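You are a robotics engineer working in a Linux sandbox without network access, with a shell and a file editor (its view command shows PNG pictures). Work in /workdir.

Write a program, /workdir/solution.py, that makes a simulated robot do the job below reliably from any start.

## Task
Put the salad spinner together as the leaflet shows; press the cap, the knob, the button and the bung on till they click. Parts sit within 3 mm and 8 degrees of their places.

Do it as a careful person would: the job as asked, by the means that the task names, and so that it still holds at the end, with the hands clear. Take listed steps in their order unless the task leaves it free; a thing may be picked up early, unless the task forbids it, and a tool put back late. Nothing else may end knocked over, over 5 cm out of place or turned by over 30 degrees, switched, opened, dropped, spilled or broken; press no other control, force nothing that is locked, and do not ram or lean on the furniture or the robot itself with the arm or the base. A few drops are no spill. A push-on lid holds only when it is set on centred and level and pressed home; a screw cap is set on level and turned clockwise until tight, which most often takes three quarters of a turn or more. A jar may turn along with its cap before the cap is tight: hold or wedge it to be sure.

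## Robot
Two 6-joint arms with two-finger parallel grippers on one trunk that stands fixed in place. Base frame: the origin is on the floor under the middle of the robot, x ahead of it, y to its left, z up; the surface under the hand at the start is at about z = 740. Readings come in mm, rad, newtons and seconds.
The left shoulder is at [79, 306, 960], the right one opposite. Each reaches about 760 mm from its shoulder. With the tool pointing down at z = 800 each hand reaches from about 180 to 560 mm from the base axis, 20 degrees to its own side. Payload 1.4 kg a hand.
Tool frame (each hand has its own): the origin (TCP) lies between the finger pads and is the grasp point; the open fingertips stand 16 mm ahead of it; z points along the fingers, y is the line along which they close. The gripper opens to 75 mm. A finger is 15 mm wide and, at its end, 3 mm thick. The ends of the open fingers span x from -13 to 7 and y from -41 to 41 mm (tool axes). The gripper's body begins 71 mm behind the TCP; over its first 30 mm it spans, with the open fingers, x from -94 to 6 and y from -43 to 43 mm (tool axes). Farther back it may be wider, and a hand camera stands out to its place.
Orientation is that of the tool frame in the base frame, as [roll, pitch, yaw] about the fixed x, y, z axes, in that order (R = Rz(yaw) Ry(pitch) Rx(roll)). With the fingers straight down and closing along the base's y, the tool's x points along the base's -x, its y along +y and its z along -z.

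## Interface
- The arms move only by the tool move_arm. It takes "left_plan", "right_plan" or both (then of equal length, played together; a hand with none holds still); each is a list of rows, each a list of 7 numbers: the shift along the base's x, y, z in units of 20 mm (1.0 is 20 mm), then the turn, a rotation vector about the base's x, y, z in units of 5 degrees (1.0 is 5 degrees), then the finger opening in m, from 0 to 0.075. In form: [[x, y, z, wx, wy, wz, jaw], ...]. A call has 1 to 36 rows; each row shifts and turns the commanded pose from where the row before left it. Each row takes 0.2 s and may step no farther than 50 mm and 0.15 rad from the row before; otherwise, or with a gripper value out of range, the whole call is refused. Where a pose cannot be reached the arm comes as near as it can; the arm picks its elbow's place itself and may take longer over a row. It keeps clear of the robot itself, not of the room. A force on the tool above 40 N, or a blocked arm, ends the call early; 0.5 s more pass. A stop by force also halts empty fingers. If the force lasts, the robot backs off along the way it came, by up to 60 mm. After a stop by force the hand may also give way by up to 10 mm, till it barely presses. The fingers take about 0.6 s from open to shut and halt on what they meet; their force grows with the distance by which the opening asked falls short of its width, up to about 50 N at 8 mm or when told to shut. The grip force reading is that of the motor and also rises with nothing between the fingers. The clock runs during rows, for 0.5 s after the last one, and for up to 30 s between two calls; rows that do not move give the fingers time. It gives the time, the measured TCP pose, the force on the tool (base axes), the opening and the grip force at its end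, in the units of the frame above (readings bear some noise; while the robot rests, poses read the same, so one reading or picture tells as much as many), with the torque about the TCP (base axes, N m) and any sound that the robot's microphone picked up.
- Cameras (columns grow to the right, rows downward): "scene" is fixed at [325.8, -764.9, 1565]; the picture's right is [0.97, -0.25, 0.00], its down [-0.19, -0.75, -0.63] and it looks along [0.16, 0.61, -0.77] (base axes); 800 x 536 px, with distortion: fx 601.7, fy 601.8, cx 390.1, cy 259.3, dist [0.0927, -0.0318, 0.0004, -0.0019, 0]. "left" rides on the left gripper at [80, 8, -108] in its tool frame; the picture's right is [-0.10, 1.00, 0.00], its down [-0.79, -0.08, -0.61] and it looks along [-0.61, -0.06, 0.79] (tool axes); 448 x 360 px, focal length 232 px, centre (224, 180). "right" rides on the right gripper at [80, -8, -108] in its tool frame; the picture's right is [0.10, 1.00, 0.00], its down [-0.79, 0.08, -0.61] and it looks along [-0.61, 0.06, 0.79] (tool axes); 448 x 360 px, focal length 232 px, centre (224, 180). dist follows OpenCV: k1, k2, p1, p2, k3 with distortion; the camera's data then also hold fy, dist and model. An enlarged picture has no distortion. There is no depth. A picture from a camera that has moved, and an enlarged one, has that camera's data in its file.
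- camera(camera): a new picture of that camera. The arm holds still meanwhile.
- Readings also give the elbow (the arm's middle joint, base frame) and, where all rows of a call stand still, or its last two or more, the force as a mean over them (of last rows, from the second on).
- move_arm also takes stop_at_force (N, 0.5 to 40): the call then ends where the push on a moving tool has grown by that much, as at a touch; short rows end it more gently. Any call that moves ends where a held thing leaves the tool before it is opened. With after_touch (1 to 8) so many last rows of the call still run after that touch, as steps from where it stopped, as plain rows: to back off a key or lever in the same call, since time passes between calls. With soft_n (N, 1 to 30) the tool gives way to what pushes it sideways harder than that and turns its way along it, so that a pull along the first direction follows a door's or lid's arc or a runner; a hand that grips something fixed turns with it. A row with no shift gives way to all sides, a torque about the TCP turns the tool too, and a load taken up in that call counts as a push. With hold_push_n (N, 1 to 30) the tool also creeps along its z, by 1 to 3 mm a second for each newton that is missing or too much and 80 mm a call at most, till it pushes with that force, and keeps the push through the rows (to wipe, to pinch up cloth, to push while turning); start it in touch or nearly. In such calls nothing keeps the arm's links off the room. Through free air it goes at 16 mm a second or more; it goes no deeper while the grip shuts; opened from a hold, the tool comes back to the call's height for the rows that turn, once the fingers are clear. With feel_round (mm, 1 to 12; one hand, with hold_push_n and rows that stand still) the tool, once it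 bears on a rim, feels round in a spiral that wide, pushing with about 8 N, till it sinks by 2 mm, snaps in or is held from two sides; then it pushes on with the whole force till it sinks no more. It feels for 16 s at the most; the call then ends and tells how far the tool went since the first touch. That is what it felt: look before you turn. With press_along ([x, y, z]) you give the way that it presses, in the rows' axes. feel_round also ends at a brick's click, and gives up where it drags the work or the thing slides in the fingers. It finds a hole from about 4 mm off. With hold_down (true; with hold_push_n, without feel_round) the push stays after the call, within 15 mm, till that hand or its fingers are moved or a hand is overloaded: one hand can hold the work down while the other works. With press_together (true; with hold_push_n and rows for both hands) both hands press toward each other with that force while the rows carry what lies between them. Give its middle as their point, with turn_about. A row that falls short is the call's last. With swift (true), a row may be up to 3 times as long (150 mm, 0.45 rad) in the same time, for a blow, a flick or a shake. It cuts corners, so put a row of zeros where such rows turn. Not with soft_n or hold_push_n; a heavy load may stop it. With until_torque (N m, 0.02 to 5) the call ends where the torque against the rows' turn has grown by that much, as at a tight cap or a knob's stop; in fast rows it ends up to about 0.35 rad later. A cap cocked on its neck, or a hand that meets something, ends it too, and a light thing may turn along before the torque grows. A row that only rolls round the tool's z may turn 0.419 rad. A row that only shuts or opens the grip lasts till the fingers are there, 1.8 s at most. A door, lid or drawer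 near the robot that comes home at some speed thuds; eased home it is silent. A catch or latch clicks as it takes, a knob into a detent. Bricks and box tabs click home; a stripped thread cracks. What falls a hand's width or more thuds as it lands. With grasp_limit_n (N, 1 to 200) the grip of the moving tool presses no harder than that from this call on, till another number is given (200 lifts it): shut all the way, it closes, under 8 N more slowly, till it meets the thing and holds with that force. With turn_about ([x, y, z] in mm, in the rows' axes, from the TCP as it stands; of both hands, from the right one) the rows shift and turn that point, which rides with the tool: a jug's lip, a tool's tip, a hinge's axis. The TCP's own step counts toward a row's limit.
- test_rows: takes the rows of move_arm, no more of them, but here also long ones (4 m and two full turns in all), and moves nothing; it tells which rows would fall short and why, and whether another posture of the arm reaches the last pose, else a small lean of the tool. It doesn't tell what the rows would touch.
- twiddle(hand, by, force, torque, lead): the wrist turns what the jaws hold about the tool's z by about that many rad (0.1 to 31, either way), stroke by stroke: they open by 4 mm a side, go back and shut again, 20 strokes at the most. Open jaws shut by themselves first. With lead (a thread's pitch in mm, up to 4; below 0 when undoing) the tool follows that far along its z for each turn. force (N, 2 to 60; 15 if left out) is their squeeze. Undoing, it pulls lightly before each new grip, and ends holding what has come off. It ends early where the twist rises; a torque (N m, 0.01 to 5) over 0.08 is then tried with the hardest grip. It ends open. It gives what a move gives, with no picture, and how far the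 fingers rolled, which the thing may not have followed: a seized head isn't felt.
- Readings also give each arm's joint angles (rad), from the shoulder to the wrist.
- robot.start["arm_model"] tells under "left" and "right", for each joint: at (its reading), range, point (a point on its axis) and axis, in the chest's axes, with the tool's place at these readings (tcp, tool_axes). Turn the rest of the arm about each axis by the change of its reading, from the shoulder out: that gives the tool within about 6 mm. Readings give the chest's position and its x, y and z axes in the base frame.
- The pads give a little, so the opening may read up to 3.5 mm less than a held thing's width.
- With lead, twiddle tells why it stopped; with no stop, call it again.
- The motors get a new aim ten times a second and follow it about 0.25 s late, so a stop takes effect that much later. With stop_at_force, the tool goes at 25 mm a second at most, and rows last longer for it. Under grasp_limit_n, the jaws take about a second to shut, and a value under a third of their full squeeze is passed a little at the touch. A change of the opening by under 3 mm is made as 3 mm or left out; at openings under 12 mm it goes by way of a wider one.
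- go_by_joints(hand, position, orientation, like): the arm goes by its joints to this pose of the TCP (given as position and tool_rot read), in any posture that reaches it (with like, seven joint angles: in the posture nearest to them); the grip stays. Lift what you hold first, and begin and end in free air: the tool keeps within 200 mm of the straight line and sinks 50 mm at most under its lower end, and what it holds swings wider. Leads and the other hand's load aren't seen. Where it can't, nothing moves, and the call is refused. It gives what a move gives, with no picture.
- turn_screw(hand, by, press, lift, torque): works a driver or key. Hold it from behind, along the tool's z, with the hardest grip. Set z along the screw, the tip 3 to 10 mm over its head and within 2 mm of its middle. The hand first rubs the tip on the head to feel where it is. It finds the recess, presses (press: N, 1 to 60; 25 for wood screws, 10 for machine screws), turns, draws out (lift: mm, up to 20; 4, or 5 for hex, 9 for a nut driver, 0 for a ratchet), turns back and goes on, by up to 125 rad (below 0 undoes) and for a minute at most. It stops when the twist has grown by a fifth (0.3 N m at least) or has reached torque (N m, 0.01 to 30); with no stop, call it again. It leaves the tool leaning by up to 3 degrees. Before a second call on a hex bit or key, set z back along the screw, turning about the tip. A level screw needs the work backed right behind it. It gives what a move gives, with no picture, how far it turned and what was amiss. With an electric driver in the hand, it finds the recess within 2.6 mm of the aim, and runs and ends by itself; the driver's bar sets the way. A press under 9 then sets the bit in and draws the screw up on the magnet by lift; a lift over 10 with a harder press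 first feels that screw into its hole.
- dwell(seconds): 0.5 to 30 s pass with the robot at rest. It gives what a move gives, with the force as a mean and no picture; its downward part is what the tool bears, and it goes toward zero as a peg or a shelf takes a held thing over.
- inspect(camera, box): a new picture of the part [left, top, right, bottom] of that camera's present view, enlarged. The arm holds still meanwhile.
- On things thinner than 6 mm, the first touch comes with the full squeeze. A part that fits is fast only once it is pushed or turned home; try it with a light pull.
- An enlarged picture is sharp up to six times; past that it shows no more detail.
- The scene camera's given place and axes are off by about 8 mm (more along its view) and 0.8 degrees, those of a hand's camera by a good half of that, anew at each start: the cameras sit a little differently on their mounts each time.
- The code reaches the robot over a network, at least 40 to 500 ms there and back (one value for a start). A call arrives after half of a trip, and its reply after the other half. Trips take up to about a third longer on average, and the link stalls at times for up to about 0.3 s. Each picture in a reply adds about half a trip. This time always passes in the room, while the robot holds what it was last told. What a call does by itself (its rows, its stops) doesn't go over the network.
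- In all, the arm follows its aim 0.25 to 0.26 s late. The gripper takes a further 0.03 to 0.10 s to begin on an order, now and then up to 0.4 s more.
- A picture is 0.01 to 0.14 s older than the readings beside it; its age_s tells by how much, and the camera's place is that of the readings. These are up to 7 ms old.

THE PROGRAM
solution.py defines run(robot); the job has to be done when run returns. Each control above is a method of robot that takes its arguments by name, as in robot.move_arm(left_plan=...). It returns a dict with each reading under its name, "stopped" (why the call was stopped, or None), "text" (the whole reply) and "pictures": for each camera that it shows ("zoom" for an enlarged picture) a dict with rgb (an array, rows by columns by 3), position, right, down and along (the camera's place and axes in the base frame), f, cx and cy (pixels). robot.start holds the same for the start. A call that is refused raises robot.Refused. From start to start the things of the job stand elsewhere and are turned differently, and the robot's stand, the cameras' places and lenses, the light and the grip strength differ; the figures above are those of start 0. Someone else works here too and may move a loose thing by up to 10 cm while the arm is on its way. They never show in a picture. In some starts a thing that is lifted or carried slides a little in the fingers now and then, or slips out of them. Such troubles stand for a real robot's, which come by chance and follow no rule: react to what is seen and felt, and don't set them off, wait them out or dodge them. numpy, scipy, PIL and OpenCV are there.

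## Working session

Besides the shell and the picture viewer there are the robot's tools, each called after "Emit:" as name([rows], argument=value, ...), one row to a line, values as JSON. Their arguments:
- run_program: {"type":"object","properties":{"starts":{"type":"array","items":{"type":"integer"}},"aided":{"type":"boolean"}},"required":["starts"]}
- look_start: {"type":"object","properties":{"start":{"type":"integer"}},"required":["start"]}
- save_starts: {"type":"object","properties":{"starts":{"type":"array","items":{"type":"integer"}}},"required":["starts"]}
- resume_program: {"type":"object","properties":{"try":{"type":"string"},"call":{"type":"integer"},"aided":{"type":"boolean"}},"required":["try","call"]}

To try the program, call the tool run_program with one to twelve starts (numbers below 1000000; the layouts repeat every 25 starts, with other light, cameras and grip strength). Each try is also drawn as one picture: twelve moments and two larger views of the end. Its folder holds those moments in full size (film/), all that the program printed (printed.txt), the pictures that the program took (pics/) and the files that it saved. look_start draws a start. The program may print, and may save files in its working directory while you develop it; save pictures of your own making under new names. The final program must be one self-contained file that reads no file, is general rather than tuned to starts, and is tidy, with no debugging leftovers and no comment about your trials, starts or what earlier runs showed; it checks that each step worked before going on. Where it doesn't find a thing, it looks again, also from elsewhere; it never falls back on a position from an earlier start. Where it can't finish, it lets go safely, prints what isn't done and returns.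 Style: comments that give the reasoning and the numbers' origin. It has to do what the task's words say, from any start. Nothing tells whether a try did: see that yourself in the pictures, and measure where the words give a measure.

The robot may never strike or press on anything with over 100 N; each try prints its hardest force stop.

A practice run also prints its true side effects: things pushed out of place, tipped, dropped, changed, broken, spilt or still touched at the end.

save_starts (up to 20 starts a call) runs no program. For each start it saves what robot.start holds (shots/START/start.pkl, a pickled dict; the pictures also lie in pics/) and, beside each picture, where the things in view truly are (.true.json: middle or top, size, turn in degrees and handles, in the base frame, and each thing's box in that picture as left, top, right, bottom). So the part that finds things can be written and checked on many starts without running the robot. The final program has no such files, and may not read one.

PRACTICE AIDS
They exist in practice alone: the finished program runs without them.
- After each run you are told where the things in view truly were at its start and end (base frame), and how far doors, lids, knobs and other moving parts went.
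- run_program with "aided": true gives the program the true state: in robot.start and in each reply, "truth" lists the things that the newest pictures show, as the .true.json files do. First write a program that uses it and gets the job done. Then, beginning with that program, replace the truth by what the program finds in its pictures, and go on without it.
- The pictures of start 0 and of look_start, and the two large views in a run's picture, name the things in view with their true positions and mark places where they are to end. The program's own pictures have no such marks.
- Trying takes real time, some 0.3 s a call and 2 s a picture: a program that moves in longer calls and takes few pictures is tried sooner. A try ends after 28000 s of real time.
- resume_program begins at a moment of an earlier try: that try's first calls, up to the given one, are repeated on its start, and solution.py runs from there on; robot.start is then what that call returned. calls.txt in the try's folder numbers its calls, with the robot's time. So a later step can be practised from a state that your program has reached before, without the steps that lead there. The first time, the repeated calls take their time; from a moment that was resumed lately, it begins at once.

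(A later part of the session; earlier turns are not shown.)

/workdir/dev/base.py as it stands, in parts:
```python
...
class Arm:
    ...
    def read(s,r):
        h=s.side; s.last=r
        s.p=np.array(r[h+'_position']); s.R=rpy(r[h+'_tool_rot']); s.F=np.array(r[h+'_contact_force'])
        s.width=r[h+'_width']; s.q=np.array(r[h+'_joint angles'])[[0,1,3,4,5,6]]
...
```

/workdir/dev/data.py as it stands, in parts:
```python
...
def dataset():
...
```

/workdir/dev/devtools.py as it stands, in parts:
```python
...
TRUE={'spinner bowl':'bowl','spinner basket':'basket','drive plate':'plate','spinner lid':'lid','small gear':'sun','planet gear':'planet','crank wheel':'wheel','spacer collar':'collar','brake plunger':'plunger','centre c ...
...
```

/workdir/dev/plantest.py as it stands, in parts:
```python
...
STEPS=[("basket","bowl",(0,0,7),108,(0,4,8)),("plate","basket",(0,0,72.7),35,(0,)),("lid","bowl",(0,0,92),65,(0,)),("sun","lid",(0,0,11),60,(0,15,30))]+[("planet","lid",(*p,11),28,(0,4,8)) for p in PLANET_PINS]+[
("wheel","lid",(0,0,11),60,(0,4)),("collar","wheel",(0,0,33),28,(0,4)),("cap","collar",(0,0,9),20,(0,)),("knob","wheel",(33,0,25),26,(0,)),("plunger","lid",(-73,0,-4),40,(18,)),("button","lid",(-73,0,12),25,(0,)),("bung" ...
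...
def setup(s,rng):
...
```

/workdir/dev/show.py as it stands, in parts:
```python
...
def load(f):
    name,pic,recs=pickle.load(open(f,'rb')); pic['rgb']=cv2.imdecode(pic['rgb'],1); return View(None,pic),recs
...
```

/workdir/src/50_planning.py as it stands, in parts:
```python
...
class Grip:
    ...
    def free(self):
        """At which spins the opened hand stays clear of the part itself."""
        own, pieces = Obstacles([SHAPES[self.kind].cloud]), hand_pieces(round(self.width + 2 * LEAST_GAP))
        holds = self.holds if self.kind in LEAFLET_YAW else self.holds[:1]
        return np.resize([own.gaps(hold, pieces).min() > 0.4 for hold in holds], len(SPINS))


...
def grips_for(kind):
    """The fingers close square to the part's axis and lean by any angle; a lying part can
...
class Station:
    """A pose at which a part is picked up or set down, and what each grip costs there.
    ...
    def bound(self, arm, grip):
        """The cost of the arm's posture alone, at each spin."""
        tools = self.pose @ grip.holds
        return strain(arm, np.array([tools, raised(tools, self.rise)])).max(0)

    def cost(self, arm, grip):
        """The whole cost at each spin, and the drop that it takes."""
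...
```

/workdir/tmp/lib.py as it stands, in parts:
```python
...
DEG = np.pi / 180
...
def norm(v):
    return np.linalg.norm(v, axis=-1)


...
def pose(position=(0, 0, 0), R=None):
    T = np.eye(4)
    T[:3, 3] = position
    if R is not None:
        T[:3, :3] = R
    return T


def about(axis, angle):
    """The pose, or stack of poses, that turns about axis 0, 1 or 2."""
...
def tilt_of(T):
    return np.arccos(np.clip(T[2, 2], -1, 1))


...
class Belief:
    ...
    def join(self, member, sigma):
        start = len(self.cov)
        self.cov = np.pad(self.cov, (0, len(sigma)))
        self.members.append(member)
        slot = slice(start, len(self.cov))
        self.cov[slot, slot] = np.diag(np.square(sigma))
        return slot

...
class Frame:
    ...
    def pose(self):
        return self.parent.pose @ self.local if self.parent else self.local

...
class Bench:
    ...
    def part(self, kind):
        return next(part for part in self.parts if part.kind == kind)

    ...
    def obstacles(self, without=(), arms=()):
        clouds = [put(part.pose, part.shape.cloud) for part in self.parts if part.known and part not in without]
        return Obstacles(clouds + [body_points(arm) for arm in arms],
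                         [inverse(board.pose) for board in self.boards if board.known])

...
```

```bash
cd /workdir && cat src/80_handling.py; echo ------; cat dev/exp1.py; echo ------; cat dev/exp2.py; echo -----; cat dev/devtools.py
```

```text
# ======================================================================================
# Taking parts and fitting them
# ======================================================================================


class Seat:
    """Where a part goes: at `offset` on the pin, shaft or socket of `guide`.

    It first meets that guide `entry` mm above its seat and is clear of all at `rise`. It may
    be let go at any of `drops` above the seat, and slides down the rest of the way."""

    def __init__(self, part, guide, offset, entry, rise=None, drops=(0,), clicks=False):
        self.part, self.guide, self.offset = part, guide, pose(offset)
        self.entry, self.rise, self.drops, self.clicks = entry, rise or entry + 12, drops, clicks

    @property
    def pose(self):
        return self.guide.pose @ self.offset

    def misfit(self):
        """How far the part is aside of the seat's axis and above the seat, and its slant."""
        M = inverse(self.pose) @ self.part.pose
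        return norm(M[:2, 3]), M[2, 3], tilt_of(M)

    def doubt(self):
        """The standard deviation of the part's place across the axis."""
        belief = self.part.belief
        J = belief.between(self.guide, self.part)[1]
        return np.sqrt(np.linalg.eigvalsh((J @ belief.cov @ J.T)[:2, :2]).max())


def leaflet(bench):
    """The seats in the leaflet's order. The heights are those at which the parts come to rest."""
    bowl, basket, plate, lid, sun, wheel, collar, knob, cap, plunger, button, bung = map(bench.part, (
        "bowl", "basket", "plate", "lid", "sun", "wheel", "collar", "knob", "cap", "plunger", "button", "bung"))
    planets = [part for part in bench.parts if part.kind == "planet"]
    return [
        Seat(basket, bowl, (0, 0, 12), 18, 103, (0, 4, 8)),
        Seat(plate, basket, (0, 0, 73), 5, 30),
        Seat(lid, plate, (0, 0, 7.5), 58.5),
        Seat(sun, plate, (0, 0, 18.5), 55.5, drops=(2, 15, 30)),
        *[Seat(planet, lid, (*at, 11), 16, drops=(1, 4, 8)) for planet, at in zip(planets, PLANET_PINS)],
        Seat(wheel, plate, (0, 0, 18.5), 55.5, drops=(1, 4)),
        Seat(collar, plate, (0, 0, 55.5), 18.5, drops=(2, 6)),
        Seat(cap, plate, (0, 0, 65), 9, clicks=True),
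        Seat(knob, wheel, (CRANK_X, 0, 25), 16, clicks=True),
        Seat(plunger, lid, (BRAKE_X, 0, 0.8), 24.2, drops=(13,)),
        Seat(button, lid, (BRAKE_X, 0, 12), 13, clicks=True),
        Seat(bung, lid, (BUNG_X, 0, 13), 6, clicks=True),
    ]


def take(bench, part, carry):
    """Picks the part up with the carry's grip, looking again as the hand comes nearer."""
    arm, grip = carry.arm, carry.grip
    bench.park(bench.other(arm))
    obstacles = bench.obstacles([part])
    gap = min((9, 6.5, LEAST_GAP), key=lambda gap: obstacles.crowding(
        part.pose @ carry.take, grip.width + 2 * gap, (0, 15)) - 0.2 * gap)
    arm.jaw = grip.width + 2 * gap
    over = max(put(part.pose, part.shape.cloud)[:, 2].max() + 30 - (part.pose @ carry.take)[2, 3], 25)
    bench.travel(arm, arm.truly(lifted(arm, part.pose @ carry.take, over)))
    bench.take_bearings(bench.shoot(arm.camera), [part])
    seen = bench.look_at(arm.camera, [part], part.middle, part.shape.size + 12)
    if not seen + bench.look_at(bench.scene, [part], part.middle, part.shape.size + 20):
        part.lose()
        raise Trouble(f"the {part.name} is not where it was")
    bench.glide(arm, raised(part.pose @ carry.take, 11))
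    if not bench.look_at(arm.camera, [part], part.middle, part.shape.size + 8):
        part.lose()
        raise Trouble(f"the {part.name} is not between the fingers")
    bench.glide(arm, raised(part.pose @ carry.take, 4), 6)
    bench.glide(arm, part.pose @ carry.take, 4, within=1.0, tries=4)
    DEV.note("at grasp, off", step_to(part.pose @ carry.take, arm.pose) / spread(1, 1))  # dev
    # The fingers centre the part between them; along them it stays where it was seen.
    held = inverse(carry.take)
    centre = put(inverse(arm.pose) @ part.pose @ carry.take, PAD) - PAD
    held[[0, 2], 3] += centre[[0, 2]]
    bench.set_jaw(arm, 0)
    if abs(arm.width - grip.width + 1) > 3:
        raise Trouble(f"the fingers did not get the {part.name}")
    part.reset(held, spread((1.2, 0.4, 1.2), (1.5, 3, 1.5)), arm)
    arm.load = part
    bench.lift(arm, 22, 8)
    bench.look_at(arm.camera, [part], part.middle, part.shape.size + 8)
    DEV.note("in hand", step_to(part.local, inverse(carry.take)) / spread(1, 1))  # dev


class Fitting:
    """One go at setting the held part on its seat."""

    def __init__(self, bench, seat, carry):
        self.bench, self.seat, self.carry, self.arm, self.part = bench, seat, carry, carry.arm, seat.part
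        self.cameras = [self.arm.camera, bench.scene]

    @property
    def height(self):
        return self.seat.misfit()[1]

    def look(self):
        """Measures the part and its guide from all cameras at hand; gives what was seen."""
        seat, lid = self.seat, self.bench.part("lid")
        things = list(dict.fromkeys(([lid] if lid.parent else []) + [seat.guide, self.part]))
        mouth = (self.part.middle + put(seat.pose, UP * seat.entry)) / 2
        seen = {thing for camera in self.cameras
                for thing in self.bench.look_at(camera, things, mouth, self.part.shape.size + 18)}
        DEV.at("seen", seat)  # dev
        return seen

    def call_helper(self):
        """Brings the other hand's camera round, to look across this one's line of sight."""
        helper, sight = self.bench.other(self.arm), unit(self.part.middle - self.arm.camera.pose[:3, 3])
        if helper.camera not in self.cameras and self.bench.bring_camera(helper, self.part, [sight]):
            self.cameras.append(helper.camera)

    def steer(self, height, pace=4):
        """Moves the part towards this height on its seat's axis. Gives the step asked of the
        tool, less what it went: the joints' springs hold that much more than before."""
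        part, T, before = self.part.pose, self.seat.pose, self.arm.read
        turn = np.cross(part[:3, 2], T[:3, 2])
        if norm(turn) < 1.0 * DEG:  # the wrist's friction would swallow so small a turn
            turn[:] = 0
        step = lever(self.arm.pose[:3, 3] - part[:3, 3]) @ np.r_[put(T, UP * height) - part[:3, 3], turn]
        self.reply = self.bench.nudge(self.arm, step, pace)
        DEV.at(f"steer {height:.1f}", self.seat)  # dev
        return step - step_to(self.arm.read, before)

    def push(self, goal, force, stride):
        """Goes down the axis in strides until the part is at the goal height, clicks or pushes
        back with this force. Gives the stored step, whose reverse takes the push off."""
        stored = np.zeros(6)
        for _ in range(30):
            stored += self.steer(max(self.height - stride, goal - 0.7))
            if self.height < goal or self.arm.force[2] > force or stored[2] < -force or "click" in self.reply["text"]:
                break
        return stored

    def enter(self):
        """Feeds the part onto its guide."""
        seat, bench = self.seat, self.bench
        inside = max(seat.entry - 5, 1.5)
        for attempt in range(5):
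            self.steer(seat.entry + 4, 10)
            self.look()
            if attempt or seat.doubt() > 0.4:
                self.call_helper()
                self.look()
            self.steer(seat.entry + 2.5)
            if len(self.look() & {self.part, seat.guide}) < 2:
                raise Trouble(f"the {self.part.name} or its place is not to be seen")
            for _ in range(3):
                if seat.misfit()[0] > 0.8:
                    self.steer(seat.entry + 2)
            stored = self.push(inside, 7, 2)
            if self.height > inside:
                self.jostled()
                if self.height > seat.entry - 2 and attempt % 2:
                    bench.nudge(self.arm, -stored)
                    bench.drive(self.arm, [self.arm.read], hold_push_n=5, feel_round=3, press_along=[0, 0, -1])
                    stored[:] = 0
                    self.jostled()
            if self.height < seat.entry - 2.5 and seat.misfit()[0] < 2:
                return stored
            DEV.note("ENTRY FAILED")  # dev
            bench.nudge(self.arm, UP * 4 - stored[:3])
        raise Trouble(f"the {self.part.name} does not go onto its place")

    def jostled(self):
        """Looks again after a touch, which may have moved the part in the fingers, or the work."""
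        self.part.loosen(0.5)
        self.seat.guide.loosen(0.4)
        self.look()

    def run(self):
        bench, seat, arm, part, carry = self.bench, self.seat, self.arm, self.part, self.carry
        bench.travel(arm, raised(seat.pose @ carry.leave @ inverse(carry.take) @ inverse(part.local), seat.rise))
        part.loosen(0.7)
        bench.take_bearings(bench.shoot(arm.camera), [part])
        self.look()
        stored = self.enter()
        checkpoint(bench, "on_" + part.kind)  # dev
        if seat.clicks:
            stored += self.push(-8, 30, 2.5)
            self.jostled()
        else:
            stored += self.push(carry.drop + 1, 7, 7)
        if arm.force[2] > 3:
            bench.nudge(arm, -stored)
        at = inverse(seat.pose) @ part.pose
        arm.load = None
        bench.set_jaw(arm, carry.grip.width + 2 * LEAST_GAP - 1)
        part.reset(seat.offset @ about(2, yaw_of(at)), spread((0.4, 0.4, 1.5), (0.7, 0.7, 3)), seat.guide)
        seat.guide.loosen(0.4)
        bench.lift(arm, seat.rise - carry.drop + 5)
        self.look()
------
def viewing(arm,point,distance,heading,lean):
    T=leaning(heading,lean); C=T@arm.camera.local
    return pose(np.asarray(point)-C[:3,3]-distance*unit(C[:3,2]*.8+C[:3,1]*-.15))@T
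def radial(arm,point):
    d=point-ARM_BASE[arm.side]; return np.arctan2(d[1],d[0])
def calibrate(b):
    for arm in b.arms:
        s=1 if arm.side=='left' else -1
        big=[p for p in b.parts if p.shape.radius>70 and p.known]; big.sort(key=lambda p:norm(p.middle-ARM_BASE[arm.side]))
        c=(big[0].middle+big[1].middle)/2
        for i,(dh,lean,dist) in enumerate([(0,5,340),(45*s,20,300),(-40*s,10,320),(10*s,42,330)]):
            T=viewing(arm,c,dist,radial(arm,c)+dh*DEG,lean*DEG); T[2,3]=max(T[2,3],910)
            if not np.isfinite(strain(arm,T)+b.obstacles().crowding(T,75)): DEV.note('skip',i); continue
            arm.jaw=75 if i%2==0 else 40
            b.travel(arm,T)
            if i<2: b.check_fingers(arm)
            b.take_bearings(b.shoot(arm.camera))
            DEV.note('errors',arm.errors[:6]/DEG,arm.errors[6:12]/DEG,arm.errors[18:24],arm.camera.local[:3,3])
        b.park(arm)
def start(robot):
    b=Bench(robot); seed_from_truth(b,robot.start['truth'])
    for arm in b.arms: b.park(arm)
    v=b.shoot(b.scene); seed_from_truth(b,DEV.last['truth']); b.take_bearings(v)
    for t in b.boards: b.measure(v,t)
    return b
def run(robot):
    b=start(robot); calibrate(b)
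    L,R=b.arms
    # look at one hand with the other
    b.travel(R,pose((330,-130,960))@leaning(80*DEG,50*DEG))
    for i,(h,lean) in enumerate([(0,20),(-70,20),(-90,60)]):
        b.travel(L,pose((400,130,930))@leaning(h*DEG,lean*DEG)); b.take_bearings(b.shoot(L.camera))
        for cam in (R.camera,b.scene):
            if cam is R.camera: b.take_bearings(b.shoot(cam))
            v=b.shoot(cam,put(L.pose,(0,0,-100)),170); M=inverse(cam.pose)@L.pose
            im=overlay(v,[])
            for pc in hand_pieces(round(L.width)):
                u=(v.pixels(put(M,pc.corners))+.5)*2; cv2.polylines(im,[cv2.convexHull(u.astype(np.int32))],True,(0,255,0),1,cv2.LINE_AA)
            cv2.imwrite(f'hand{i}{cam.name}.jpg',(255*(im/255)**.6).astype(np.uint8))
    b.park(R); b.travel(L,pose((330,300,950))@leaning(0,10*DEG))
    # trunk map
    rng=np.random.default_rng(0); out=[]
    while len(out)<250:
        T=pose((rng.uniform(200,380),rng.uniform(0,560),rng.uniform(760,950)))@leaning(rng.uniform(-90,90)*DEG,rng.uniform(-20,55)*DEG)
        q=joints_for('left',T); c=put(T,CAMERA_BOX.corners)
        if (q<JOINT_LOW+.05).any() or (q>JOINT_HIGH-.05).any() or c[:,0].min()>200: continue
        t=robot.test_rows(left_plan=[[*map(float,step_to(T,L.command)/spread(20,5)),.075]])['text']; out.append((T,t))
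    pickle.dump(out,open('trunk.pkl','wb')); DEV.flush()
------
exec(open('/workdir/dev/exp1.py').read().split('def run(')[0])
RESUME='016*/ck/0194_planet.pkl'; STOP=None
def reseed(b,p):
    b.park(b.arms[0]); b.park(b.arms[1]); b.shoot(b.scene)
    for t in DEV.newest:
        if TRUE.get(t['name'])==p.kind and not any(q.known and q.kind==p.kind and norm(q.middle-t['centre'])<12 for q in b.parts):
            p.reset(true_pose(t),spread((3,3,.15),(.1,.1,2))); p.known=True; DEV.note('reseed',t); return
def run(robot):
    if RESUME: b,first=restore(robot,RESUME)
    else:
        first=0
        b=start(robot); calibrate(b); seed_from_truth(b,DEV.newest)
        if not b.boards[1].known:
            B=b.boards[0].local; b.boards[1].local=pose((0,556*np.sign(b.part('bowl').pose[1,3]-B[1,3]),0))@B; b.boards[1].known=True
    try:
        for i,seat in enumerate(leaflet(b)):
            p=seat.part
            if i<first or p.kind in('knob','plunger'): continue
            checkpoint(b,p.kind,i)
            for attempt in range(3):
                if not p.known: reseed(b,p)
                ob=b.obstacles([p]); st=Station(seat.pose,ob,seat.rise,seat.drops)
                c=plan_carry(b.arms,p,st,ob,LEAFLET_YAW.get(p.kind))
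                DEV.note('=====',p.name,c.arm.side,'lean',round(np.degrees(np.arctan2(-c.take[2,0],-c.take[2,2]))),'w',c.grip.width,'drop',c.drop,'cost',round(c.cost,1))
                try: take(b,p,c); Fitting(b,seat,c).run(); break
                except Trouble as e:
                    DEV.note('TROUBLE',e)
                    if attempt==2 or c.arm.load: raise
                    b.set_jaw(c.arm,c.grip.width+12); b.lift(c.arm,30)
            DEV.note('truth',truth_of(p.kind),truth_of('bowl'))
            if p.kind==STOP: break
    finally: DEV.flush()
-----
"""development helpers, exec'd into the program's namespace"""
import time, pickle, os, sys, json
np.set_printoptions(precision=2, suppress=True, linewidth=170)
TRUE={'spinner bowl':'bowl','spinner basket':'basket','drive plate':'plate','spinner lid':'lid','small gear':'sun','planet gear':'planet','crank wheel':'wheel','spacer collar':'collar','brake plunger':'plunger','centre cap':'cap','crank knob':'knob','brake button':'button','bung':'bung','basket board':'board','gear board':'board'}
def overlay(view, items, scale=2, im=None):
    if im is None: im=cv2.resize(view.rgb,None,fx=scale,fy=scale,interpolation=cv2.INTER_CUBIC)[...,::-1].copy()
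    for u,col in items:
        for p in (u+.5)*scale-.5: cv2.circle(im,(int(p[0]*16),int(p[1]*16)),15,col,-1,cv2.LINE_AA,4)
    return im
class Dev:
    def __init__(s): s.f=None; s.n=0; s.t=0; s.view=None; s.truth={}; s.t0=time.time(); s.keep=True; s.quiet=False; s.last=None
    def note(s,*a):
        if s.quiet: return
        if s.f is None: s.f=open('log.txt','a',buffering=1)
        print(f'[{s.n} {s.t:.0f}s r{time.time()-s.t0:.0f}]',*a,file=s.f)
    def asked(s,b,control,args,r):
        s.flush(); s.n+=1; s.t=r.get('time',s.t); s.last=r; s.bench=b
        if r.get('truth'): s.newest=r['truth']
        for p in r.get('pictures',{}).values(): s.pic=p
        if control=='test_rows' and 'every row' not in r['text']: s.note('test',r['text'][:200])
        if control=='move_arm':
            for side in('left','right'):
                if side+'_plan' in args:
                    o={k:v for k,v in args.items() if 'plan' not in k}; pl=np.array(args[side+'_plan']); d=pl[:,:3].sum(0)*20
                    extra=[l for l in r['text'].split('\n') if not l.startswith(('time','left_','right_','chest')) and l!=r['stopped'] and 'truth' not in l[:20] and 'pics/' not in l and 'joints allow' not in l]
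                    s.note('move',side[0],len(pl),d,'->',np.array(r[side+'_position']),'F',np.array(r[side+'_contact_force']),'w',r[side+'_width'],r[side+'_finger_force'],*[f'{k}={v}' for k,v in o.items() if k!='press_along'],(r['stopped'] or '').split(';')[0],*extra)
    def fitted(s,b,view,thing,fit):
        if s.quiet: return
        if view is not s.view: s.flush(); s.view=view; s.items=[]; s.names=[]; s.vn=s.n; s.recs=[]; s.vpic=s.pic
        name=thing.name if thing else 'fingers'
        if fit.count:
            u=fit.sample(fit.pose,5)[0]; s.items.append((u,(255,0,255) if fit.good else (0,0,255)))
            d=both(view.camera.pose[:3,:3])@step_to(fit.pose,fit.guess)
            s.note(f'  fit {view.camera.name} px{fit.px:.1f} {name} m{fit.match:.2f} n{fit.count} s{fit.surprise:.1f}',('LOOSE' if hasattr(fit,'loose') else 'ok') if fit.good else 'BAD','d',d[:3],d[3:]/DEG)
        else: s.note(f'  fit {view.camera.name} {name} not visible')
        s.names.append(f'{name} {fit.match:.2f}')
        s.recs.append(dict(kind=thing.kind if thing else None,guess=fit.guess,cov=fit.cov,pose=fit.pose,good=fit.good,match=fit.match,count=fit.count,
            held=bool(thing and isinstance(thing.parent,Arm)),cam=view.camera.pose,parts=[(p.kind,p.pose,p is thing) for p in b.parts if p.known],arms=[(a.side,a.pose,a.width,a.q) for a in b.arms]))
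    def hyp(s,kind,T,fit,score):
        if getattr(s,'verbose',0): print('    hyp',kind,T[:3,3],T[:3,2],f'm{fit.match:.2f} n{fit.count} sc{score:.2f}')
    def sighted(s,b,view,kind,point,best):
        s.note('clue',view.camera.name,kind,point,'->',best.kind,round(best.score,2),*([] if best.pose is None else [best.pose[:3,3],f'tilt {tilt_of(best.pose)/DEG:.0f}']))
        s.sight=getattr(s,'sight',[])+[(view,kind,point,best)]; s.sight=s.sight[-40 if s.quiet else -1:]
        if best.score<=SURE and not s.quiet:
            os.makedirs('v',exist_ok=True); cv2.imwrite(f'v/{s.n:04d}x.jpg',view.rgb[...,::-1],[1,85])
    def flush(s):
        if s.view is None: return
        im=overlay(s.view,s.items,2 if s.view.extent[0]<500 else 1.4); cv2.putText(im,f'{s.vn} '+', '.join(s.names),(4,18),0,.55,(0,255,255),1,cv2.LINE_AA)
        os.makedirs('v',exist_ok=True); cv2.imwrite(f'v/{s.vn:04d}{s.view.camera.name[0]}.jpg',im,[1,80])
        if s.keep:
            pic=dict(s.vpic); pic['rgb']=cv2.imencode('.jpg',pic['rgb'],[1,96,cv2.IMWRITE_JPEG_SAMPLING_FACTOR,0x111111])[1]
            pickle.dump((s.view.camera.name,pic,s.recs),open(f'v/{s.vn:04d}.pkl','wb'))
        s.view=None
    def snap(s,b,camera,point=None,radius=None,tag=''):
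        v=b.shoot(camera,point,radius); os.makedirs('v',exist_ok=True); cv2.imwrite(f'v/{s.n:04d}{tag}.jpg',v.rgb[...,::-1],[1,90]); return v
def true_pose(t):
    c=np.array(t['centre'],float); k=TRUE[t['name']]
    if k=='board': return pose([c[0],c[1],748],rotation([0,0,(t['yaw']+90)*DEG]))
    return pose([c[0],c[1],t['foot_top_z'][0] if not t['tilt'] else c[2]-t['size'][2]/2],rotation([0,0,t.get('yaw',0)*DEG]))
def seed_from_truth(b,truth):
    for t in truth:
        k=TRUE.get(t['name'])
        if not k: continue
        T=true_pose(t); same=[p for p in b.parts+b.boards if p.kind==k]
        if any(p.known and norm(p.pose[:2,3]-T[:2,3])<15 for p in same): continue
        free=[p for p in same if not p.known]
        if free:
            free[0].reset(T,spread((3,3,.15),(.1,.1,2)) if not t['tilt'] else spread(3,(20,20,1))); free[0].known=True
DEV=Dev()
class _P(pickle.Pickler):
    def persistent_id(s,o):
        if o is s.robot: return 'robot'
        if o is BOARD: return 'BOARD'
        for k,v in SHAPES.items():
            if o is v: return 'shape:'+k
        if isinstance(o,type) and globals().get(o.__name__) is o and o.__module__==Bench.__module__: return 'class:'+o.__name__
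class _U(pickle.Unpickler):
    def persistent_load(s,p):
        if p=='robot': return s.robot
        if p=='BOARD': return BOARD
        k,n=p.split(':'); return SHAPES[n] if k=='shape' else globals()[n]
def checkpoint(b,tag,extra=None):
    os.makedirs('ck',exist_ok=True)
    with open(f'ck/{DEV.n:04d}_{tag}.pkl','wb') as f:
        p=_P(f); p.robot=b.robot; p.dump((b,DEV.n,extra))
def restore(robot,path):
    import glob
    with open(sorted(glob.glob('/workdir/runs/'+path))[0],'rb') as f:
        u=_U(f); u.robot=robot; b,DEV.n,extra=u.load()
    return b,extra
def truth_of(kind):
    return [(t['centre'],t.get('tilt'),t.get('foot_top_z')) for t in getattr(DEV,'newest',[]) if TRUE.get(t['name'])==kind]
def _at(tag,seat):
    M=inverse(seat.pose)@seat.part.pose
    DEV.note(' ',tag,'at',seat.pose[:3,:3]@M[:3,3],f'slant {tilt_of(M)/DEG:.1f} doubt {seat.doubt():.2f}')
DEV.at=_at
```

```bash
cd /workdir && cat dev/findtest.py dev/data.py dev/exp4.py dev/build.py dev/plantest.py dev/lg.sh dev/mont.py dev/show.py; ls runs; ls runs/018_start50 | head; du -sh runs shots; df -h . | tail -1
```

```text
exec(open('/workdir/dev/data.py').read())
class Mock(Bench):
    def __init__(s,data,start):
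        super().__init__(type('R',(),{'start':start})); s.data=data; s.shots=0
        for a,(side,T,w,q) in zip(s.arms,data[0]['arms']): a.take_pose(tool_at(side,q))
    def shoot(s,camera,point=None,radius=None):
        s.shots+=1; best=s.data[0]
        if point is not None:
            for d in s.data:
                if d['cam']=='scene' and d['pic']['f']>best['pic']['f']:
                    v=View(camera,d['pic']); P=put(inverse(camera.pose),point)
                    if v.shows(P,.62*radius*v.f/P[2]): best=d
        return View(camera,best['pic'])
def report(b,truth):
    out=[]
    for p in b.parts+b.boards:
        ts=[t for t in truth if TRUE[t['name']]==p.kind]
        if not p.known: out.append(f'{p.kind}:MISSING'); continue
        if not ts: continue
        t=min(ts,key=lambda t:norm(p.middle-t['centre'])); e=p.middle-t['centre']-(UP*4 if p.kind=='board' else 0)
        et=tilt_of(p.pose)/DEG-t['tilt']; ey=wrap(yaw_of(p.pose)-(t['yaw']+(90 if p.kind=='board' else 0))*DEG)/DEG if p.kind in('lid','wheel','board') else 0
        if norm(e)>4.5 or abs(et)>5 or abs(ey)>4: out.append(f"{p.kind}:e{e.round()} tilt{tilt_of(p.pose)/DEG:.0f}/{t['tilt']} yaw{ey:.0f}")
    return out
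if __name__=='__main__':
  D=dataset(); DEV.verbose='-v' in sys.argv; ks=[int(a) for a in sys.argv[1:] if a.isdigit()] or D
  for k in ks:
    data,truth,start=D[k]; b=Mock(data,start); t0=time.time(); DEV.sight=[]
    v=b.shoot(b.scene); big=[p for p in b.parts if p.shape.radius>20]
    spot(b,v,big); t1=time.time()
    if b.part('bowl').known:
        find_boards(b,v)
        for p in big:
            if p.known and p.kind!='bowl': settle(b,p)
    t2=time.time(); spot(b,v,b.parts)
    print(k,f'{t1-t0:.1f} {t2-t1:.1f} {time.time()-t2:.1f}s',b.shots,'shots',*report(b,truth))
    print('    ',' '.join(f"{kind[:4]}{'' if best.kind==kind else '>'+best.kind[:4]}{best.score:.2f}" for _,kind,_,best in DEV.sight))
import sys,glob
exec(open('/workdir/tmp/lib.py').read()); DEV.quiet=True
def dataset():
    out={}
    for f in sorted(glob.glob('/workdir/runs/01[89]*/data.pkl')):
        data,truth,start=pickle.load(open(f,'rb'))
        if not data: continue
        for d in data: d['pic']['rgb']=cv2.imdecode(d['pic']['rgb'],1)
        out[int(f.split('start')[1].split('/')[0])]=(data,truth,start)
    return out
exec(open('/workdir/dev/exp1.py').read().split('def run(')[0])
def run(robot):
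    T0=time.time(); DEV.keep=False
    b=start(robot); data=[]; truth={}
    def keep(v,tag):
        for t in DEV.newest:
            if t['name'] in TRUE: truth[t['name'],tuple(np.round(np.array(t['centre'])/8))]=t
        pic=dict(DEV.pic); pic['rgb']=cv2.imencode('.jpg',pic['rgb'],[1,97,cv2.IMWRITE_JPEG_SAMPLING_FACTOR,0x111111])[1]
        data.append(dict(tag=tag,cam=v.camera.name,pic=pic,pose=v.camera.pose,truth=DEV.newest,arms=[(a.side,a.pose,a.width,a.q) for a in b.arms],mount=v.camera.local))
    try:
        keep(b.shoot(b.scene),'wide'); c=b.part('bowl').pose[:3,3]
        for dy in (-290,0,290): keep(b.shoot(b.scene,np.array([c[0]-10,c[1]+dy,750]),190),'tile')
        for p in b.parts:
            if p.known and p.shape.radius<50: keep(b.shoot(b.scene,p.middle,p.shape.size+22),'zoom '+p.kind)
        for arm in b.arms:
            s=1 if arm.side=='left' else -1
            for T in pose((330,s*250,1010))@leaning(0,0), pose((520,c[1]+s*230,1010))@leaning(-s*55*DEG,-5*DEG):
                try: b.travel(arm,T)
                except Trouble as e: DEV.note(e); continue
                v=b.shoot(arm.camera); seed_from_truth(b,DEV.newest); b.take_bearings(v); keep(v,'wide')
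                hid=b.cover(arm.camera); eye=arm.camera.pose
                ps=[p for p in b.parts if p.known and p.shape.radius<20 and v.shows(put(inverse(eye),p.middle),20) and not b.cover(arm.camera,p)(eye[:3,3],p.middle[None])[0]]
                ps.sort(key=lambda p:['knob','plunger','collar','cap','bung','sun','button','planet'].index(p.kind))
                for p in ps[:3]: keep(b.shoot(arm.camera,p.middle,p.shape.size+22),'zoom '+p.kind)
            b.park(arm)
    finally:
        DEV.flush(); pickle.dump((data,list(truth.values()),robot.start),open('data.pkl','wb')); print('real',T0,time.time())
"""python3 dev/build.py [extra.py]  -> solution.py (development build);  --final strips dev lines"""
import sys,glob,re
final='--final' in sys.argv; extra=[a for a in sys.argv[1:] if a.endswith('.py')]
src=''.join(open(f).read()+'\n' for f in sorted(glob.glob('/workdir/src/*.py')))
src=re.sub(r'\n{4,}','\n\n\n',src).rstrip()+'\n'
if final: src=''.join(l for l in src.splitlines(True) if not l.rstrip().endswith('# dev'))
else: src+='\n\n'+open('/workdir/dev/devtools.py').read()+''.join('\n'+open(f).read() for f in extra)
out='/workdir/tmp/lib.py' if '--lib' in sys.argv else '/workdir/solution.py'
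open(out,'w').write(src); compile(src,out,'exec'); print(out,src.count('\n'),'lines')
import sys,glob
exec(open('/workdir/tmp/lib.py').read()); DEV.quiet=True
STEPS=[("basket","bowl",(0,0,7),108,(0,4,8)),("plate","basket",(0,0,72.7),35,(0,)),("lid","bowl",(0,0,92),65,(0,)),("sun","lid",(0,0,11),60,(0,15,30))]+[("planet","lid",(*p,11),28,(0,4,8)) for p in PLANET_PINS]+[
("wheel","lid",(0,0,11),60,(0,4)),("collar","wheel",(0,0,33),28,(0,4)),("cap","collar",(0,0,9),20,(0,)),("knob","wheel",(33,0,25),26,(0,)),("plunger","lid",(-73,0,-4),40,(18,)),("button","lid",(-73,0,12),25,(0,)),("bung","lid",(73,0,12),20,(0,))]
class R: pass
def setup(s,rng):
    r=R(); r.start=pickle.load(open(f'/workdir/shots/{s}/start.pkl','rb')); b=Bench(r); tr=[]
    for k in(s,s+25):
        for f in glob.glob(f'/workdir/shots/{k}/pics/*.true.json'): tr+=json.load(open(f))['things']
    seed_from_truth(b,tr)
    for t in tr:
        if t.get('tilt',0)>60 and t['name'] in TRUE:
            p=b.part(TRUE[t['name']]); c=np.array(t['centre'],float); c[2]=max(c[2],751.5); p.local=pose(c)@about(2,rng.uniform(0,6.3))@about(1,np.pi/2)@pose(-p.shape.middle)
    if not b.boards[1].known:
        B=b.boards[0].local; b.boards[1].local=pose((0,556*np.sign(b.part('bowl').pose[1,3]-B[1,3]),0))@B; b.boards[1].known=True
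    return b
def lean_of(T): return np.degrees(np.arctan2(-T[2,0],-T[2,2]))
move=int(sys.argv[1])
for s in map(int,sys.argv[2:]):
    b=setup(s,np.random.default_rng(s)); t0=time.time(); out=[]; done=[]
    bowl=b.part('bowl')
    if move:
        sp=free_spots(bowl,b.obstacles([bowl])); sp=sp[sp[:,2]==740]
        if len(sp):
            x,y,z,room=sp[np.argmin(norm(sp[:,:2]-(380,0))-2*np.minimum(sp[:,3],25))]; out.append(f'bowl {bowl.pose[:2,3]}->{x:.0f},{y:.0f} room{room:.0f};'); bowl.local=pose((x,y,z))
    for kind,par,off,rise,drops in STEPS:
        p=next((p for p in b.parts if p.kind==kind and p not in done)); done.append(p)
        seat=b.part(par).pose@pose(off)
        if not p.known: out.append(kind+'?'); p.local=seat; p.known=True; continue
        txt=kind
        for leg in range(3):
            ob=b.obstacles([p]); st=Station(seat,ob,rise,drops)
            try: c=plan_carry(b.arms,p,st,ob,LEAFLET_YAW.get(kind))
            except Trouble: txt+=' FAIL'; p.local=seat; break
            txt+=f' {c.arm.side[0].upper()}{lean_of(c.grip.holds[0]):.0f}'+(f'd{c.drop:.0f}' if c.drop else '')+f'({c.cost:.0f})'
            p.local=c.target.pose@c.leave@inverse(c.take)
            if c.target is st: break
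            txt+='>'
        if kind in LEAFLET_YAW: txt+=f'y{yaw_of(p.pose)/DEG:.0f}'
        out.append(txt)
    print(s,f'{time.time()-t0:.0f}s',', '.join(out),flush=True)
#!/bin/bash
# lg.sh run from to [width]: log lines by call number
d=$(ls -d /workdir/runs/$1* | tail -1); awk -v a=$2 -v b=$3 '{n=substr($1,2)+0; if(n>=a&&n<=b) print}' $d/log.txt | sed -E 's/^\[([0-9]+) [^]]*\]/\1/; s/ +/ /g; s/\[ /[/g; s/ \]/]/g; s/([0-9]\.[0-9])[0-9]/\1/g; s/ $//' | cut -c1-${4:-170}
import sys,cv2,numpy as np
# usage: mont.py out cols width files...
out,cols,w=sys.argv[1],int(sys.argv[2]),int(sys.argv[3])
ims=[]
for f in sys.argv[4:]:
    i=cv2.imread(f)
    if i is None: continue
    i=cv2.resize(i,(w,int(i.shape[0]*w/i.shape[1])),interpolation=cv2.INTER_AREA if w<i.shape[1] else cv2.INTER_CUBIC)
    cv2.putText(i,f.split('/')[-1][:-4],(3,14),0,0.5,(0,255,255),1,cv2.LINE_AA); ims.append(i)
h=max(i.shape[0] for i in ims)
ims=[np.pad(i,((0,h-i.shape[0]),(0,0),(0,0))) for i in ims]
while len(ims)%cols: ims.append(ims[0]*0)
cv2.imwrite(out,np.vstack([np.hstack(ims[k:k+cols]) for k in range(0,len(ims),cols)]))
"""python3 dev/show.py out.png cols width pkl[:kind[:zoom]]... : overlay of the present SHAPES, refitted, on saved views"""
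import sys
exec(open('/workdir/tmp/lib.py').read()); DEV.quiet=True
def load(f):
    name,pic,recs=pickle.load(open(f,'rb')); pic['rgb']=cv2.imdecode(pic['rgb'],1); return View(None,pic),recs
if __name__=='__main__':
    out,cols,W=sys.argv[1],int(sys.argv[2]),int(sys.argv[3]); tiles=[]
    for a in sys.argv[4:]:
        f,kind,rad=(a.split(':')+['',''])[:3]; v,recs=load(f); items=[]; c=None
        for r in recs:
            if r['kind'] and r['kind']!='board' and (not kind or r['kind'] in kind.split(',')):
                sh=SHAPES[r['kind']]; fit=Fit(v,sh,r['pose'],np.diag(spread(.5,.5)**2),lambda p:np.zeros(len(p),bool))
                items.append(fit.sample(fit.pose,5 if not rad else 3)[0]); c=put(fit.pose,sh.middle if not rad or '@' not in rad else UP*float(rad.split('@')[1]))
        if rad and c is not None: u=v.pixels(c); h=float(rad.split('@')[0])*v.f/c[2]
        else: u=v.extent/2; h=v.extent[0]/2
        k=W/2/h; A=np.array([[k,0,W/2-k*u[0]],[0,k,W*.4-k*u[1]]]); im=cv2.warpAffine(v.rgb,A,(W,int(W*.8)),flags=cv2.INTER_CUBIC)
        im=(255*(im/255.)**.7).astype(np.uint8)[...,::-1].copy()
        for us in items:
            for p in us@A[:,:2].T+A[:,2]: cv2.circle(im,(int(p[0]*16),int(p[1]*16)),16,(255,0,255),-1,cv2.LINE_AA,4)
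        cv2.putText(im,a.split('/')[-1],(4,16),0,.5,(0,255,255),1); tiles.append(im)
    while len(tiles)%cols: tiles.append(0*tiles[0])
    cv2.imwrite(out,np.vstack([np.hstack(tiles[i:i+cols]) for i in range(0,len(tiles),cols)]))
001_start0
004_start0
005_start1
006_start1
007_start26
007_start30
007_start5
008_start1
009_start1
010_start1
011_start1
012_start1
012_start7
013_start1
014_start1
015_start26
016_start26
017_start26
018_start50
018_start52
018_start53
018_start60
018_start63
018_start73
019_start52
019_start57
019_start60
019_start62
019_start67
019_start74
calls.txt
data.pkl
film
film.png
log.txt
pics
printed.txt
solution.py
v
1.1G	runs
130M	shots
/dev/vda        252G  2.7G   79G   4% /
```

View /workdir/start0/pics/000_scene.png

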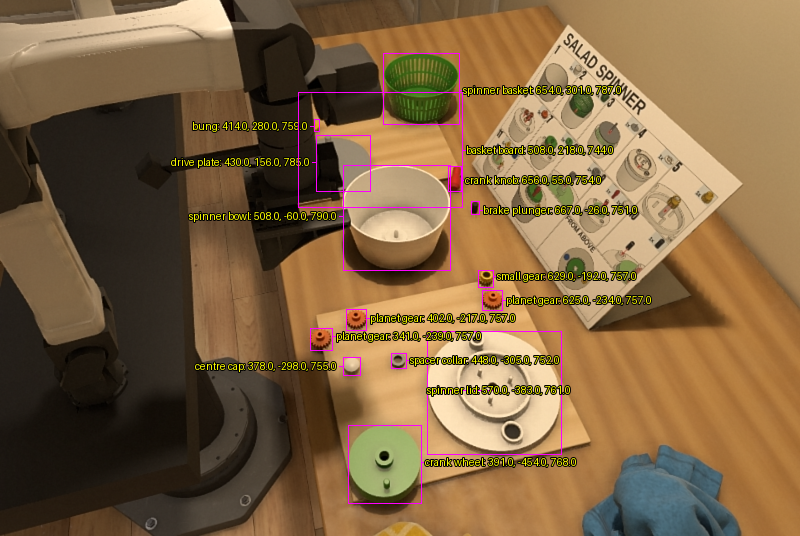

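```bash
cd /workdir && python3 dev/build.py --lib && cat > tmp/lay.py <<'E'
import json,glob,numpy as np
N={'spinner bowl':'bowl','spinner basket':'bas','drive plate':'pla','spinner lid':'lid','small gear':'sun','crank wheel':'whe','spacer collar':'col','brake plunger':'plu','centre cap':'cap','crank knob':'kno','brake button':'but','bung':'bun','basket board':'B1','gear board':'B2'}
for s in range(25):
    d={}
    for k in (s,s+25):
        for f in glob.glob(f'/workdir/shots/{k}/pics/*.true.json'):
            for t in json.load(open(f))['things']:
                if t['name'] in N: d.setdefault(N[t['name']],t)
    print(s,' '.join(f"{n}{d[n]['centre'][0]:.0f},{d[n]['centre'][1]:.0f}"+(f"t{d[n]['tilt']}" if d[n].get('tilt') else '') for n in('bowl','B1','B2','kno','plu','but','bun','sun','col','cap') if n in d))
E
python3 tmp/lay.py
```

```text
/workdir/tmp/lib.py 1790 lines
0 bowl508,-60 B1508,218 B2508,-338 kno656,55t98 plu667,-26 but370,343 bun414,280 sun629,-192 col448,-305 cap378,-298
1 bowl508,40 B2508,-238 kno638,160t99 plu623,69 but453,428 bun367,460 sun617,-115 col433,-208 cap373,-142
2 bowl408,-10 B2408,-288 kno530,51t83 plu484,135 but292,431t27 bun253,359 sun556,-153 col328,-244 cap283,-224
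3 bowl543,30 B1508,318 B2508,-238 kno579,174t83 plu682,92 but474,458 bun421,481t5 sun666,-164 col523,-144 cap378,-198
4 bowl489,-68 B2414,-335 kno529,27t83 plu480,79 but352,355 bun255,317 sun524,-194 col325,-312 cap284,-294
5 bowl508,40 B1508,318 B2508,-238 kno641,70t83 plu582,196 but371,479t21 bun454,429 sun590,-105 col433,-208 cap378,-198
6 bowl458,-10 B2458,-288 kno632,69t83 plu543,107 but390,375 bun336,340 sun570,-186 col378,-229 cap325,-200
7 bowl520,39 B1508,318 B2508,-238 kno653,80t83 plu572,156 but404,476t26 bun452,403 sun637,-100 col433,-208 cap418,-399t23
8 bowl458,-10 B2458,-288 kno583,66t83 plu633,71 but392,414 bun334,337 sun607,-139 col344,-194 cap392,-437
9 bowl528,45 B2508,-238 kno654,179t83 plu592,190 but381,466 bun461,438 sun628,-103 col430,-175 cap378,-198
10 bowl508,-60 B2508,-338 kno604,77t83 plu555,57 but434,357 bun362,365 sun701,-232t90 col433,-308 cap403,-261
11 bowl508,-110 B2508,-388 kno666,-55t83 plu645,-80 but421,291 bun356,249 sun671,-274 col434,-294 cap378,-348
12 bowl528,-111 B2458,-388 kno607,54t83 plu514,21 but433,327t24 bun310,292 sun595,-308 col383,-358 cap320,-337
13 bowl508,20 B2508,-238 kno649,122t83 plu649,65 but384,470 bun464,480t49 sun673,-135 col429,-168 cap378,-198
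14 bowl529,50 B1508,318 B2508,-238 kno669,189t80 plu602,175 but355,482t18 bun449,461 sun620,-109 col386,-199 cap524,-157
15 bowl508,140 kno608,284t82 plu661,199 but468,517 bun383,513 sun638,-28 col443,-47 cap385,-109
16 bowl508,40 B1508,318 kno657,120t83 plu672,202 but443,385 bun373,466 sun658,-114 col492,-156 cap381,-178
17 bowl508,140 kno689,209t83 plu577,260 but441,536 bun376,491 sun630,-39 col428,-69 cap378,-98
18 bowl469,-62 B2458,-338 kno591,88t83 plu527,89 but327,279 bun329,355 sun618,-206 col349,-254 cap439,-262
19 bowl458,-10 B2458,-288 kno617,86t83 plu596,12 but335,335 bun397,330 sun588,-178 col383,-258 cap427,-205
20 bowl510,42 B1507,323 kno632,118t83 plu630,84 but460,480t24 bun360,465 sun648,-99 col492,-152 cap378,-198
21 bowl510,33 B2508,-238 kno592,177t78 plu638,80 but438,384 bun367,441 sun668,-93 col437,-171 cap427,-211
22 bowl408,-10 B2408,-288 kno465,110t98 plu560,55 but370,353 bun283,417 sun516,-180 col327,-202 cap278,-248
23 bowl522,240 B2508,-38 kno555,391t83 plu655,361 but473,659 bun360,582 sun596,138t90 col424,-186 cap378,2
24 bowl508,-60 B2508,-338 kno664,-22t83 plu661,36 but358,340 bun382,290 sun726,-345 col371,-246 cap378,-298
```

```bash
cd /workdir && cat runs/017_start26/printed.txt | tail -5; dev/lg.sh 017 0 100000 150 | grep -E "=====|TROUBLE|truth" | cut -c1-220; tail -3 runs/017_start26/calls.txt
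```

```text
194 ===== planet right lean 40 w 14 drop 1.0 cost 3.2
239 truth [([534.0, 40.0, 853.0], 0, [844.0, 863.0]), ([498.0, -118.0, 757.0], 0, [748.0, 767.0]), ([428.0, -91.0, 757.0], 0, [748.0, 767.0])] [([508.
239 ===== planet left lean 40 w 14 drop 1.0 cost 1.0
254 TROUBLE the fingers did not get the planet
256 ===== planet left lean 40 w 14 drop 1.0 cost 0.9
303 truth [([534.0, 40.0, 853.0], 0, [844.0, 863.0]), ([496.0, 63.0, 853.0], 0, [844.0, 863.0]), ([428.0, -91.0, 757.0], 0, [748.0, 767.0])] [([508.0,
303 ===== planet right lean 40 w 14 drop 1.0 cost 0.7
346 truth [([534.0, 40.0, 853.0], 0, [844.0, 863.0]), ([496.0, 62.0, 853.0], 0, [844.0, 863.0]), ([495.0, 19.0, 853.0], 0, [844.0, 863.0])] [([508.0, 
346 ===== wheel right lean 35 w 24 drop 1.0 cost 1.2
398 truth [([508.0, 40.0, 864.0], 0, [844.0, 885.0])] [([508.0, 40.0, 790.0], 0, [740.0, 840.0])]
398 ===== collar right lean 35 w 22 drop 2.0 cost 1.9
443 truth [([509.0, 41.0, 885.0], 0, [881.0, 890.0])] [([508.0, 40.0, 790.0], 0, [740.0, 840.0])]
443 ===== cap left lean 30 w 24 drop 0.0 cost 0.9
505 truth [([510.0, 40.0, 898.0], 0, [890.0, 905.0])] [([508.0, 40.0, 790.0], 0, [740.0, 840.0])]
505 ===== button left lean 20 w 30 drop 0.0 cost 0.6
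568 truth [([512.0, 112.0, 861.0], 0, [850.0, 873.0])] [([508.0, 40.0, 790.0], 0, [740.0, 840.0])]
568 ===== bung left lean 30 w 12.6 drop 0.0 cost 1.2
648 truth [([510.0, -36.0, 858.0], 1, [846.0, 869.0])] [([506.0, 38.0, 790.0], 0, [740.0, 840.0])]
646 824.1 s inspect
647 825.1 s inspect
648 825.7 s inspect
```

```bash
cd /workdir && cat > dev/plantest2.py <<'E'
import sys
exec(open('/workdir/dev/plantest.py').read().split('move=int')[0])
for s in map(int,sys.argv[1:]):
    b=setup(s,np.random.default_rng(s)); t0=time.time(); out=[]
    for stage in('bowl','all'):
        if stage=='all':
            done=[]
            for kind,par,off,rise,drops in STEPS[:10]:
                p=next((p for p in b.parts if p.kind==kind and p not in done)); done.append(p); p.local=b.part(par).pose@pose(off); p.known=True
        for kind in('knob','plunger'):
            p=b.part(kind); ob=b.obstacles([p]); src=Station(p.pose,ob); best=(np.inf,)
            for arm,grip in itertools.product(b.arms,grips_for(kind)):
                if grip.cost+src.bound(arm,grip).min()<best[0] and grip.free.any():
                    c=np.where(grip.free,grip.cost+src.cost(arm,grip)[0],np.inf)
                    if c.min()<best[0]: best=(c.min(),arm.side[0],tilt_of(p.pose@grip.holds[c.argmin()]@about(0,np.pi))/DEG)
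            out.append(f'{stage} {kind} '+(f'{best[0]:.1f}{best[1]}{best[2]:.0f}' if len(best)>1 else 'FAIL'))
    print(s,f'{time.time()-t0:.0f}s',', '.join(out),flush=True)
E
(python3 dev/plantest2.py $(seq 0 12) > tmp/p1.txt &  python3 dev/plantest2.py $(seq 13 24) > tmp/p2.txt; wait); cat tmp/p1.txt tmp/p2.txt
```

```text
0 2s bowl knob 3.8l41, bowl plunger FAIL, all knob 3.9l41, all plunger FAIL
1 4s bowl knob FAIL, bowl plunger FAIL, all knob FAIL, all plunger FAIL
2 5s bowl knob 2.1l20, bowl plunger 0.1l15, all knob 2.2l30, all plunger 0.1l15
3 4s bowl knob 4.4l10, bowl plunger 4.5l50, all knob 4.9l10, all plunger 4.7l50
4 6s bowl knob 8.6r31, bowl plunger 0.2l25, all knob FAIL, all plunger 0.2l30
5 4s bowl knob FAIL, bowl plunger 0.2l20, all knob FAIL, all plunger 0.2l25
6 6s bowl knob FAIL, bowl plunger 0.5l30, all knob FAIL, all plunger 0.6l35
7 3s bowl knob FAIL, bowl plunger 0.7l40, all knob FAIL, all plunger 0.9l40
8 4s bowl knob FAIL, bowl plunger 0.4l35, all knob FAIL, all plunger 0.4l40
9 1s bowl knob 1.5l41, bowl plunger 0.2l25, all knob 1.4l41, all plunger 0.3l25
10 5s bowl knob FAIL, bowl plunger 0.7l40, all knob FAIL, all plunger 0.8l40
11 3s bowl knob FAIL, bowl plunger FAIL, all knob FAIL, all plunger FAIL
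12 4s bowl knob 2.5l30, bowl plunger 0.3l35, all knob 2.5l40, all plunger 0.3l35
13 1s bowl knob 2.2l40, bowl plunger 1.3l45, all knob 2.8l40, all plunger 2.0l45
14 3s bowl knob FAIL, bowl plunger 0.4l35, all knob FAIL, all plunger 0.5l35
15 2s bowl knob 1.7l14, bowl plunger 0.8l40, all knob 2.0l36, all plunger 0.9l40
16 1s bowl knob 3.0l40, bowl plunger 0.3l40, all knob 3.0l40, all plunger 0.3l40
17 4s bowl knob FAIL, bowl plunger 0.7l30, all knob FAIL, all plunger 0.8l15
18 4s bowl knob 2.8l30, bowl plunger 0.1l20, all knob 1.9l35, all plunger 0.2l20
19 4s bowl knob 2.3l14, bowl plunger 1.8l45, all knob 2.0l35, all plunger 2.9l50
20 3s bowl knob FAIL, bowl plunger 6.8l50, all knob FAIL, all plunger FAIL
21 4s bowl knob 1.8l14, bowl plunger 3.1l50, all knob 1.9l14, all plunger 4.0l50
22 2s bowl knob 1.6l10, bowl plunger 0.3l25, all knob 1.8l10, all plunger 0.3l25
23 1s bowl knob 1.9l30, bowl plunger 0.4l35, all knob 2.0l40, all plunger 0.5l35
24 4s bowl knob FAIL, bowl plunger 0.6l45, all knob FAIL, all plunger 0.6l45
```

```bash
cd /workdir && cat > tmp/kz.py <<'E'
exec(open('/workdir/dev/data.py').read())
D=dataset(); tiles=[]; kind=sys.argv[1]
for k,(data,truth,start) in D.items():
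    for i,d in enumerate(data):
        if d['tag']=='zoom '+kind:
            im=d['pic']['rgb']; h,w=im.shape[:2]; t=[t for t in truth if TRUE[t['name']]==kind][0]
            px=d['pic']['f']/norm(np.array(t['centre'])-d['pic']['position'])
            r=int(min(h/2,px*float(sys.argv[2]))); c=im[h//2-r:h//2+r,w//2-r:w//2+r]
            c=cv2.resize(c,(300,300),interpolation=cv2.INTER_CUBIC); c=(255*(c/255.)**.7).astype(np.uint8)[...,::-1].copy()
            cv2.putText(c,f"{k}/{i} {d['cam'][0]} {px:.1f} t{t['tilt']}",(3,14),0,.5,(255,0,0),1); tiles.append((px,len(tiles),c))
print(t)
tiles=[c for _,_,c in sorted(tiles,reverse=True)[:15]]
while len(tiles)%5: tiles.append(0*tiles[0])
cv2.imwrite('tmp/k.png',np.vstack([np.hstack(tiles[i:i+5]) for i in range(0,len(tiles),5)]))
E
python3 tmp/kz.py knob 36
```

```text
{'name': 'crank knob', 'centre': [664.0, -22.0, 751.0], 'size': [23.0, 23.0, 49.0], 'yaw': -160.0, 'tilt': 83, 'foot_top_z': [737.0, 765.0]}
```

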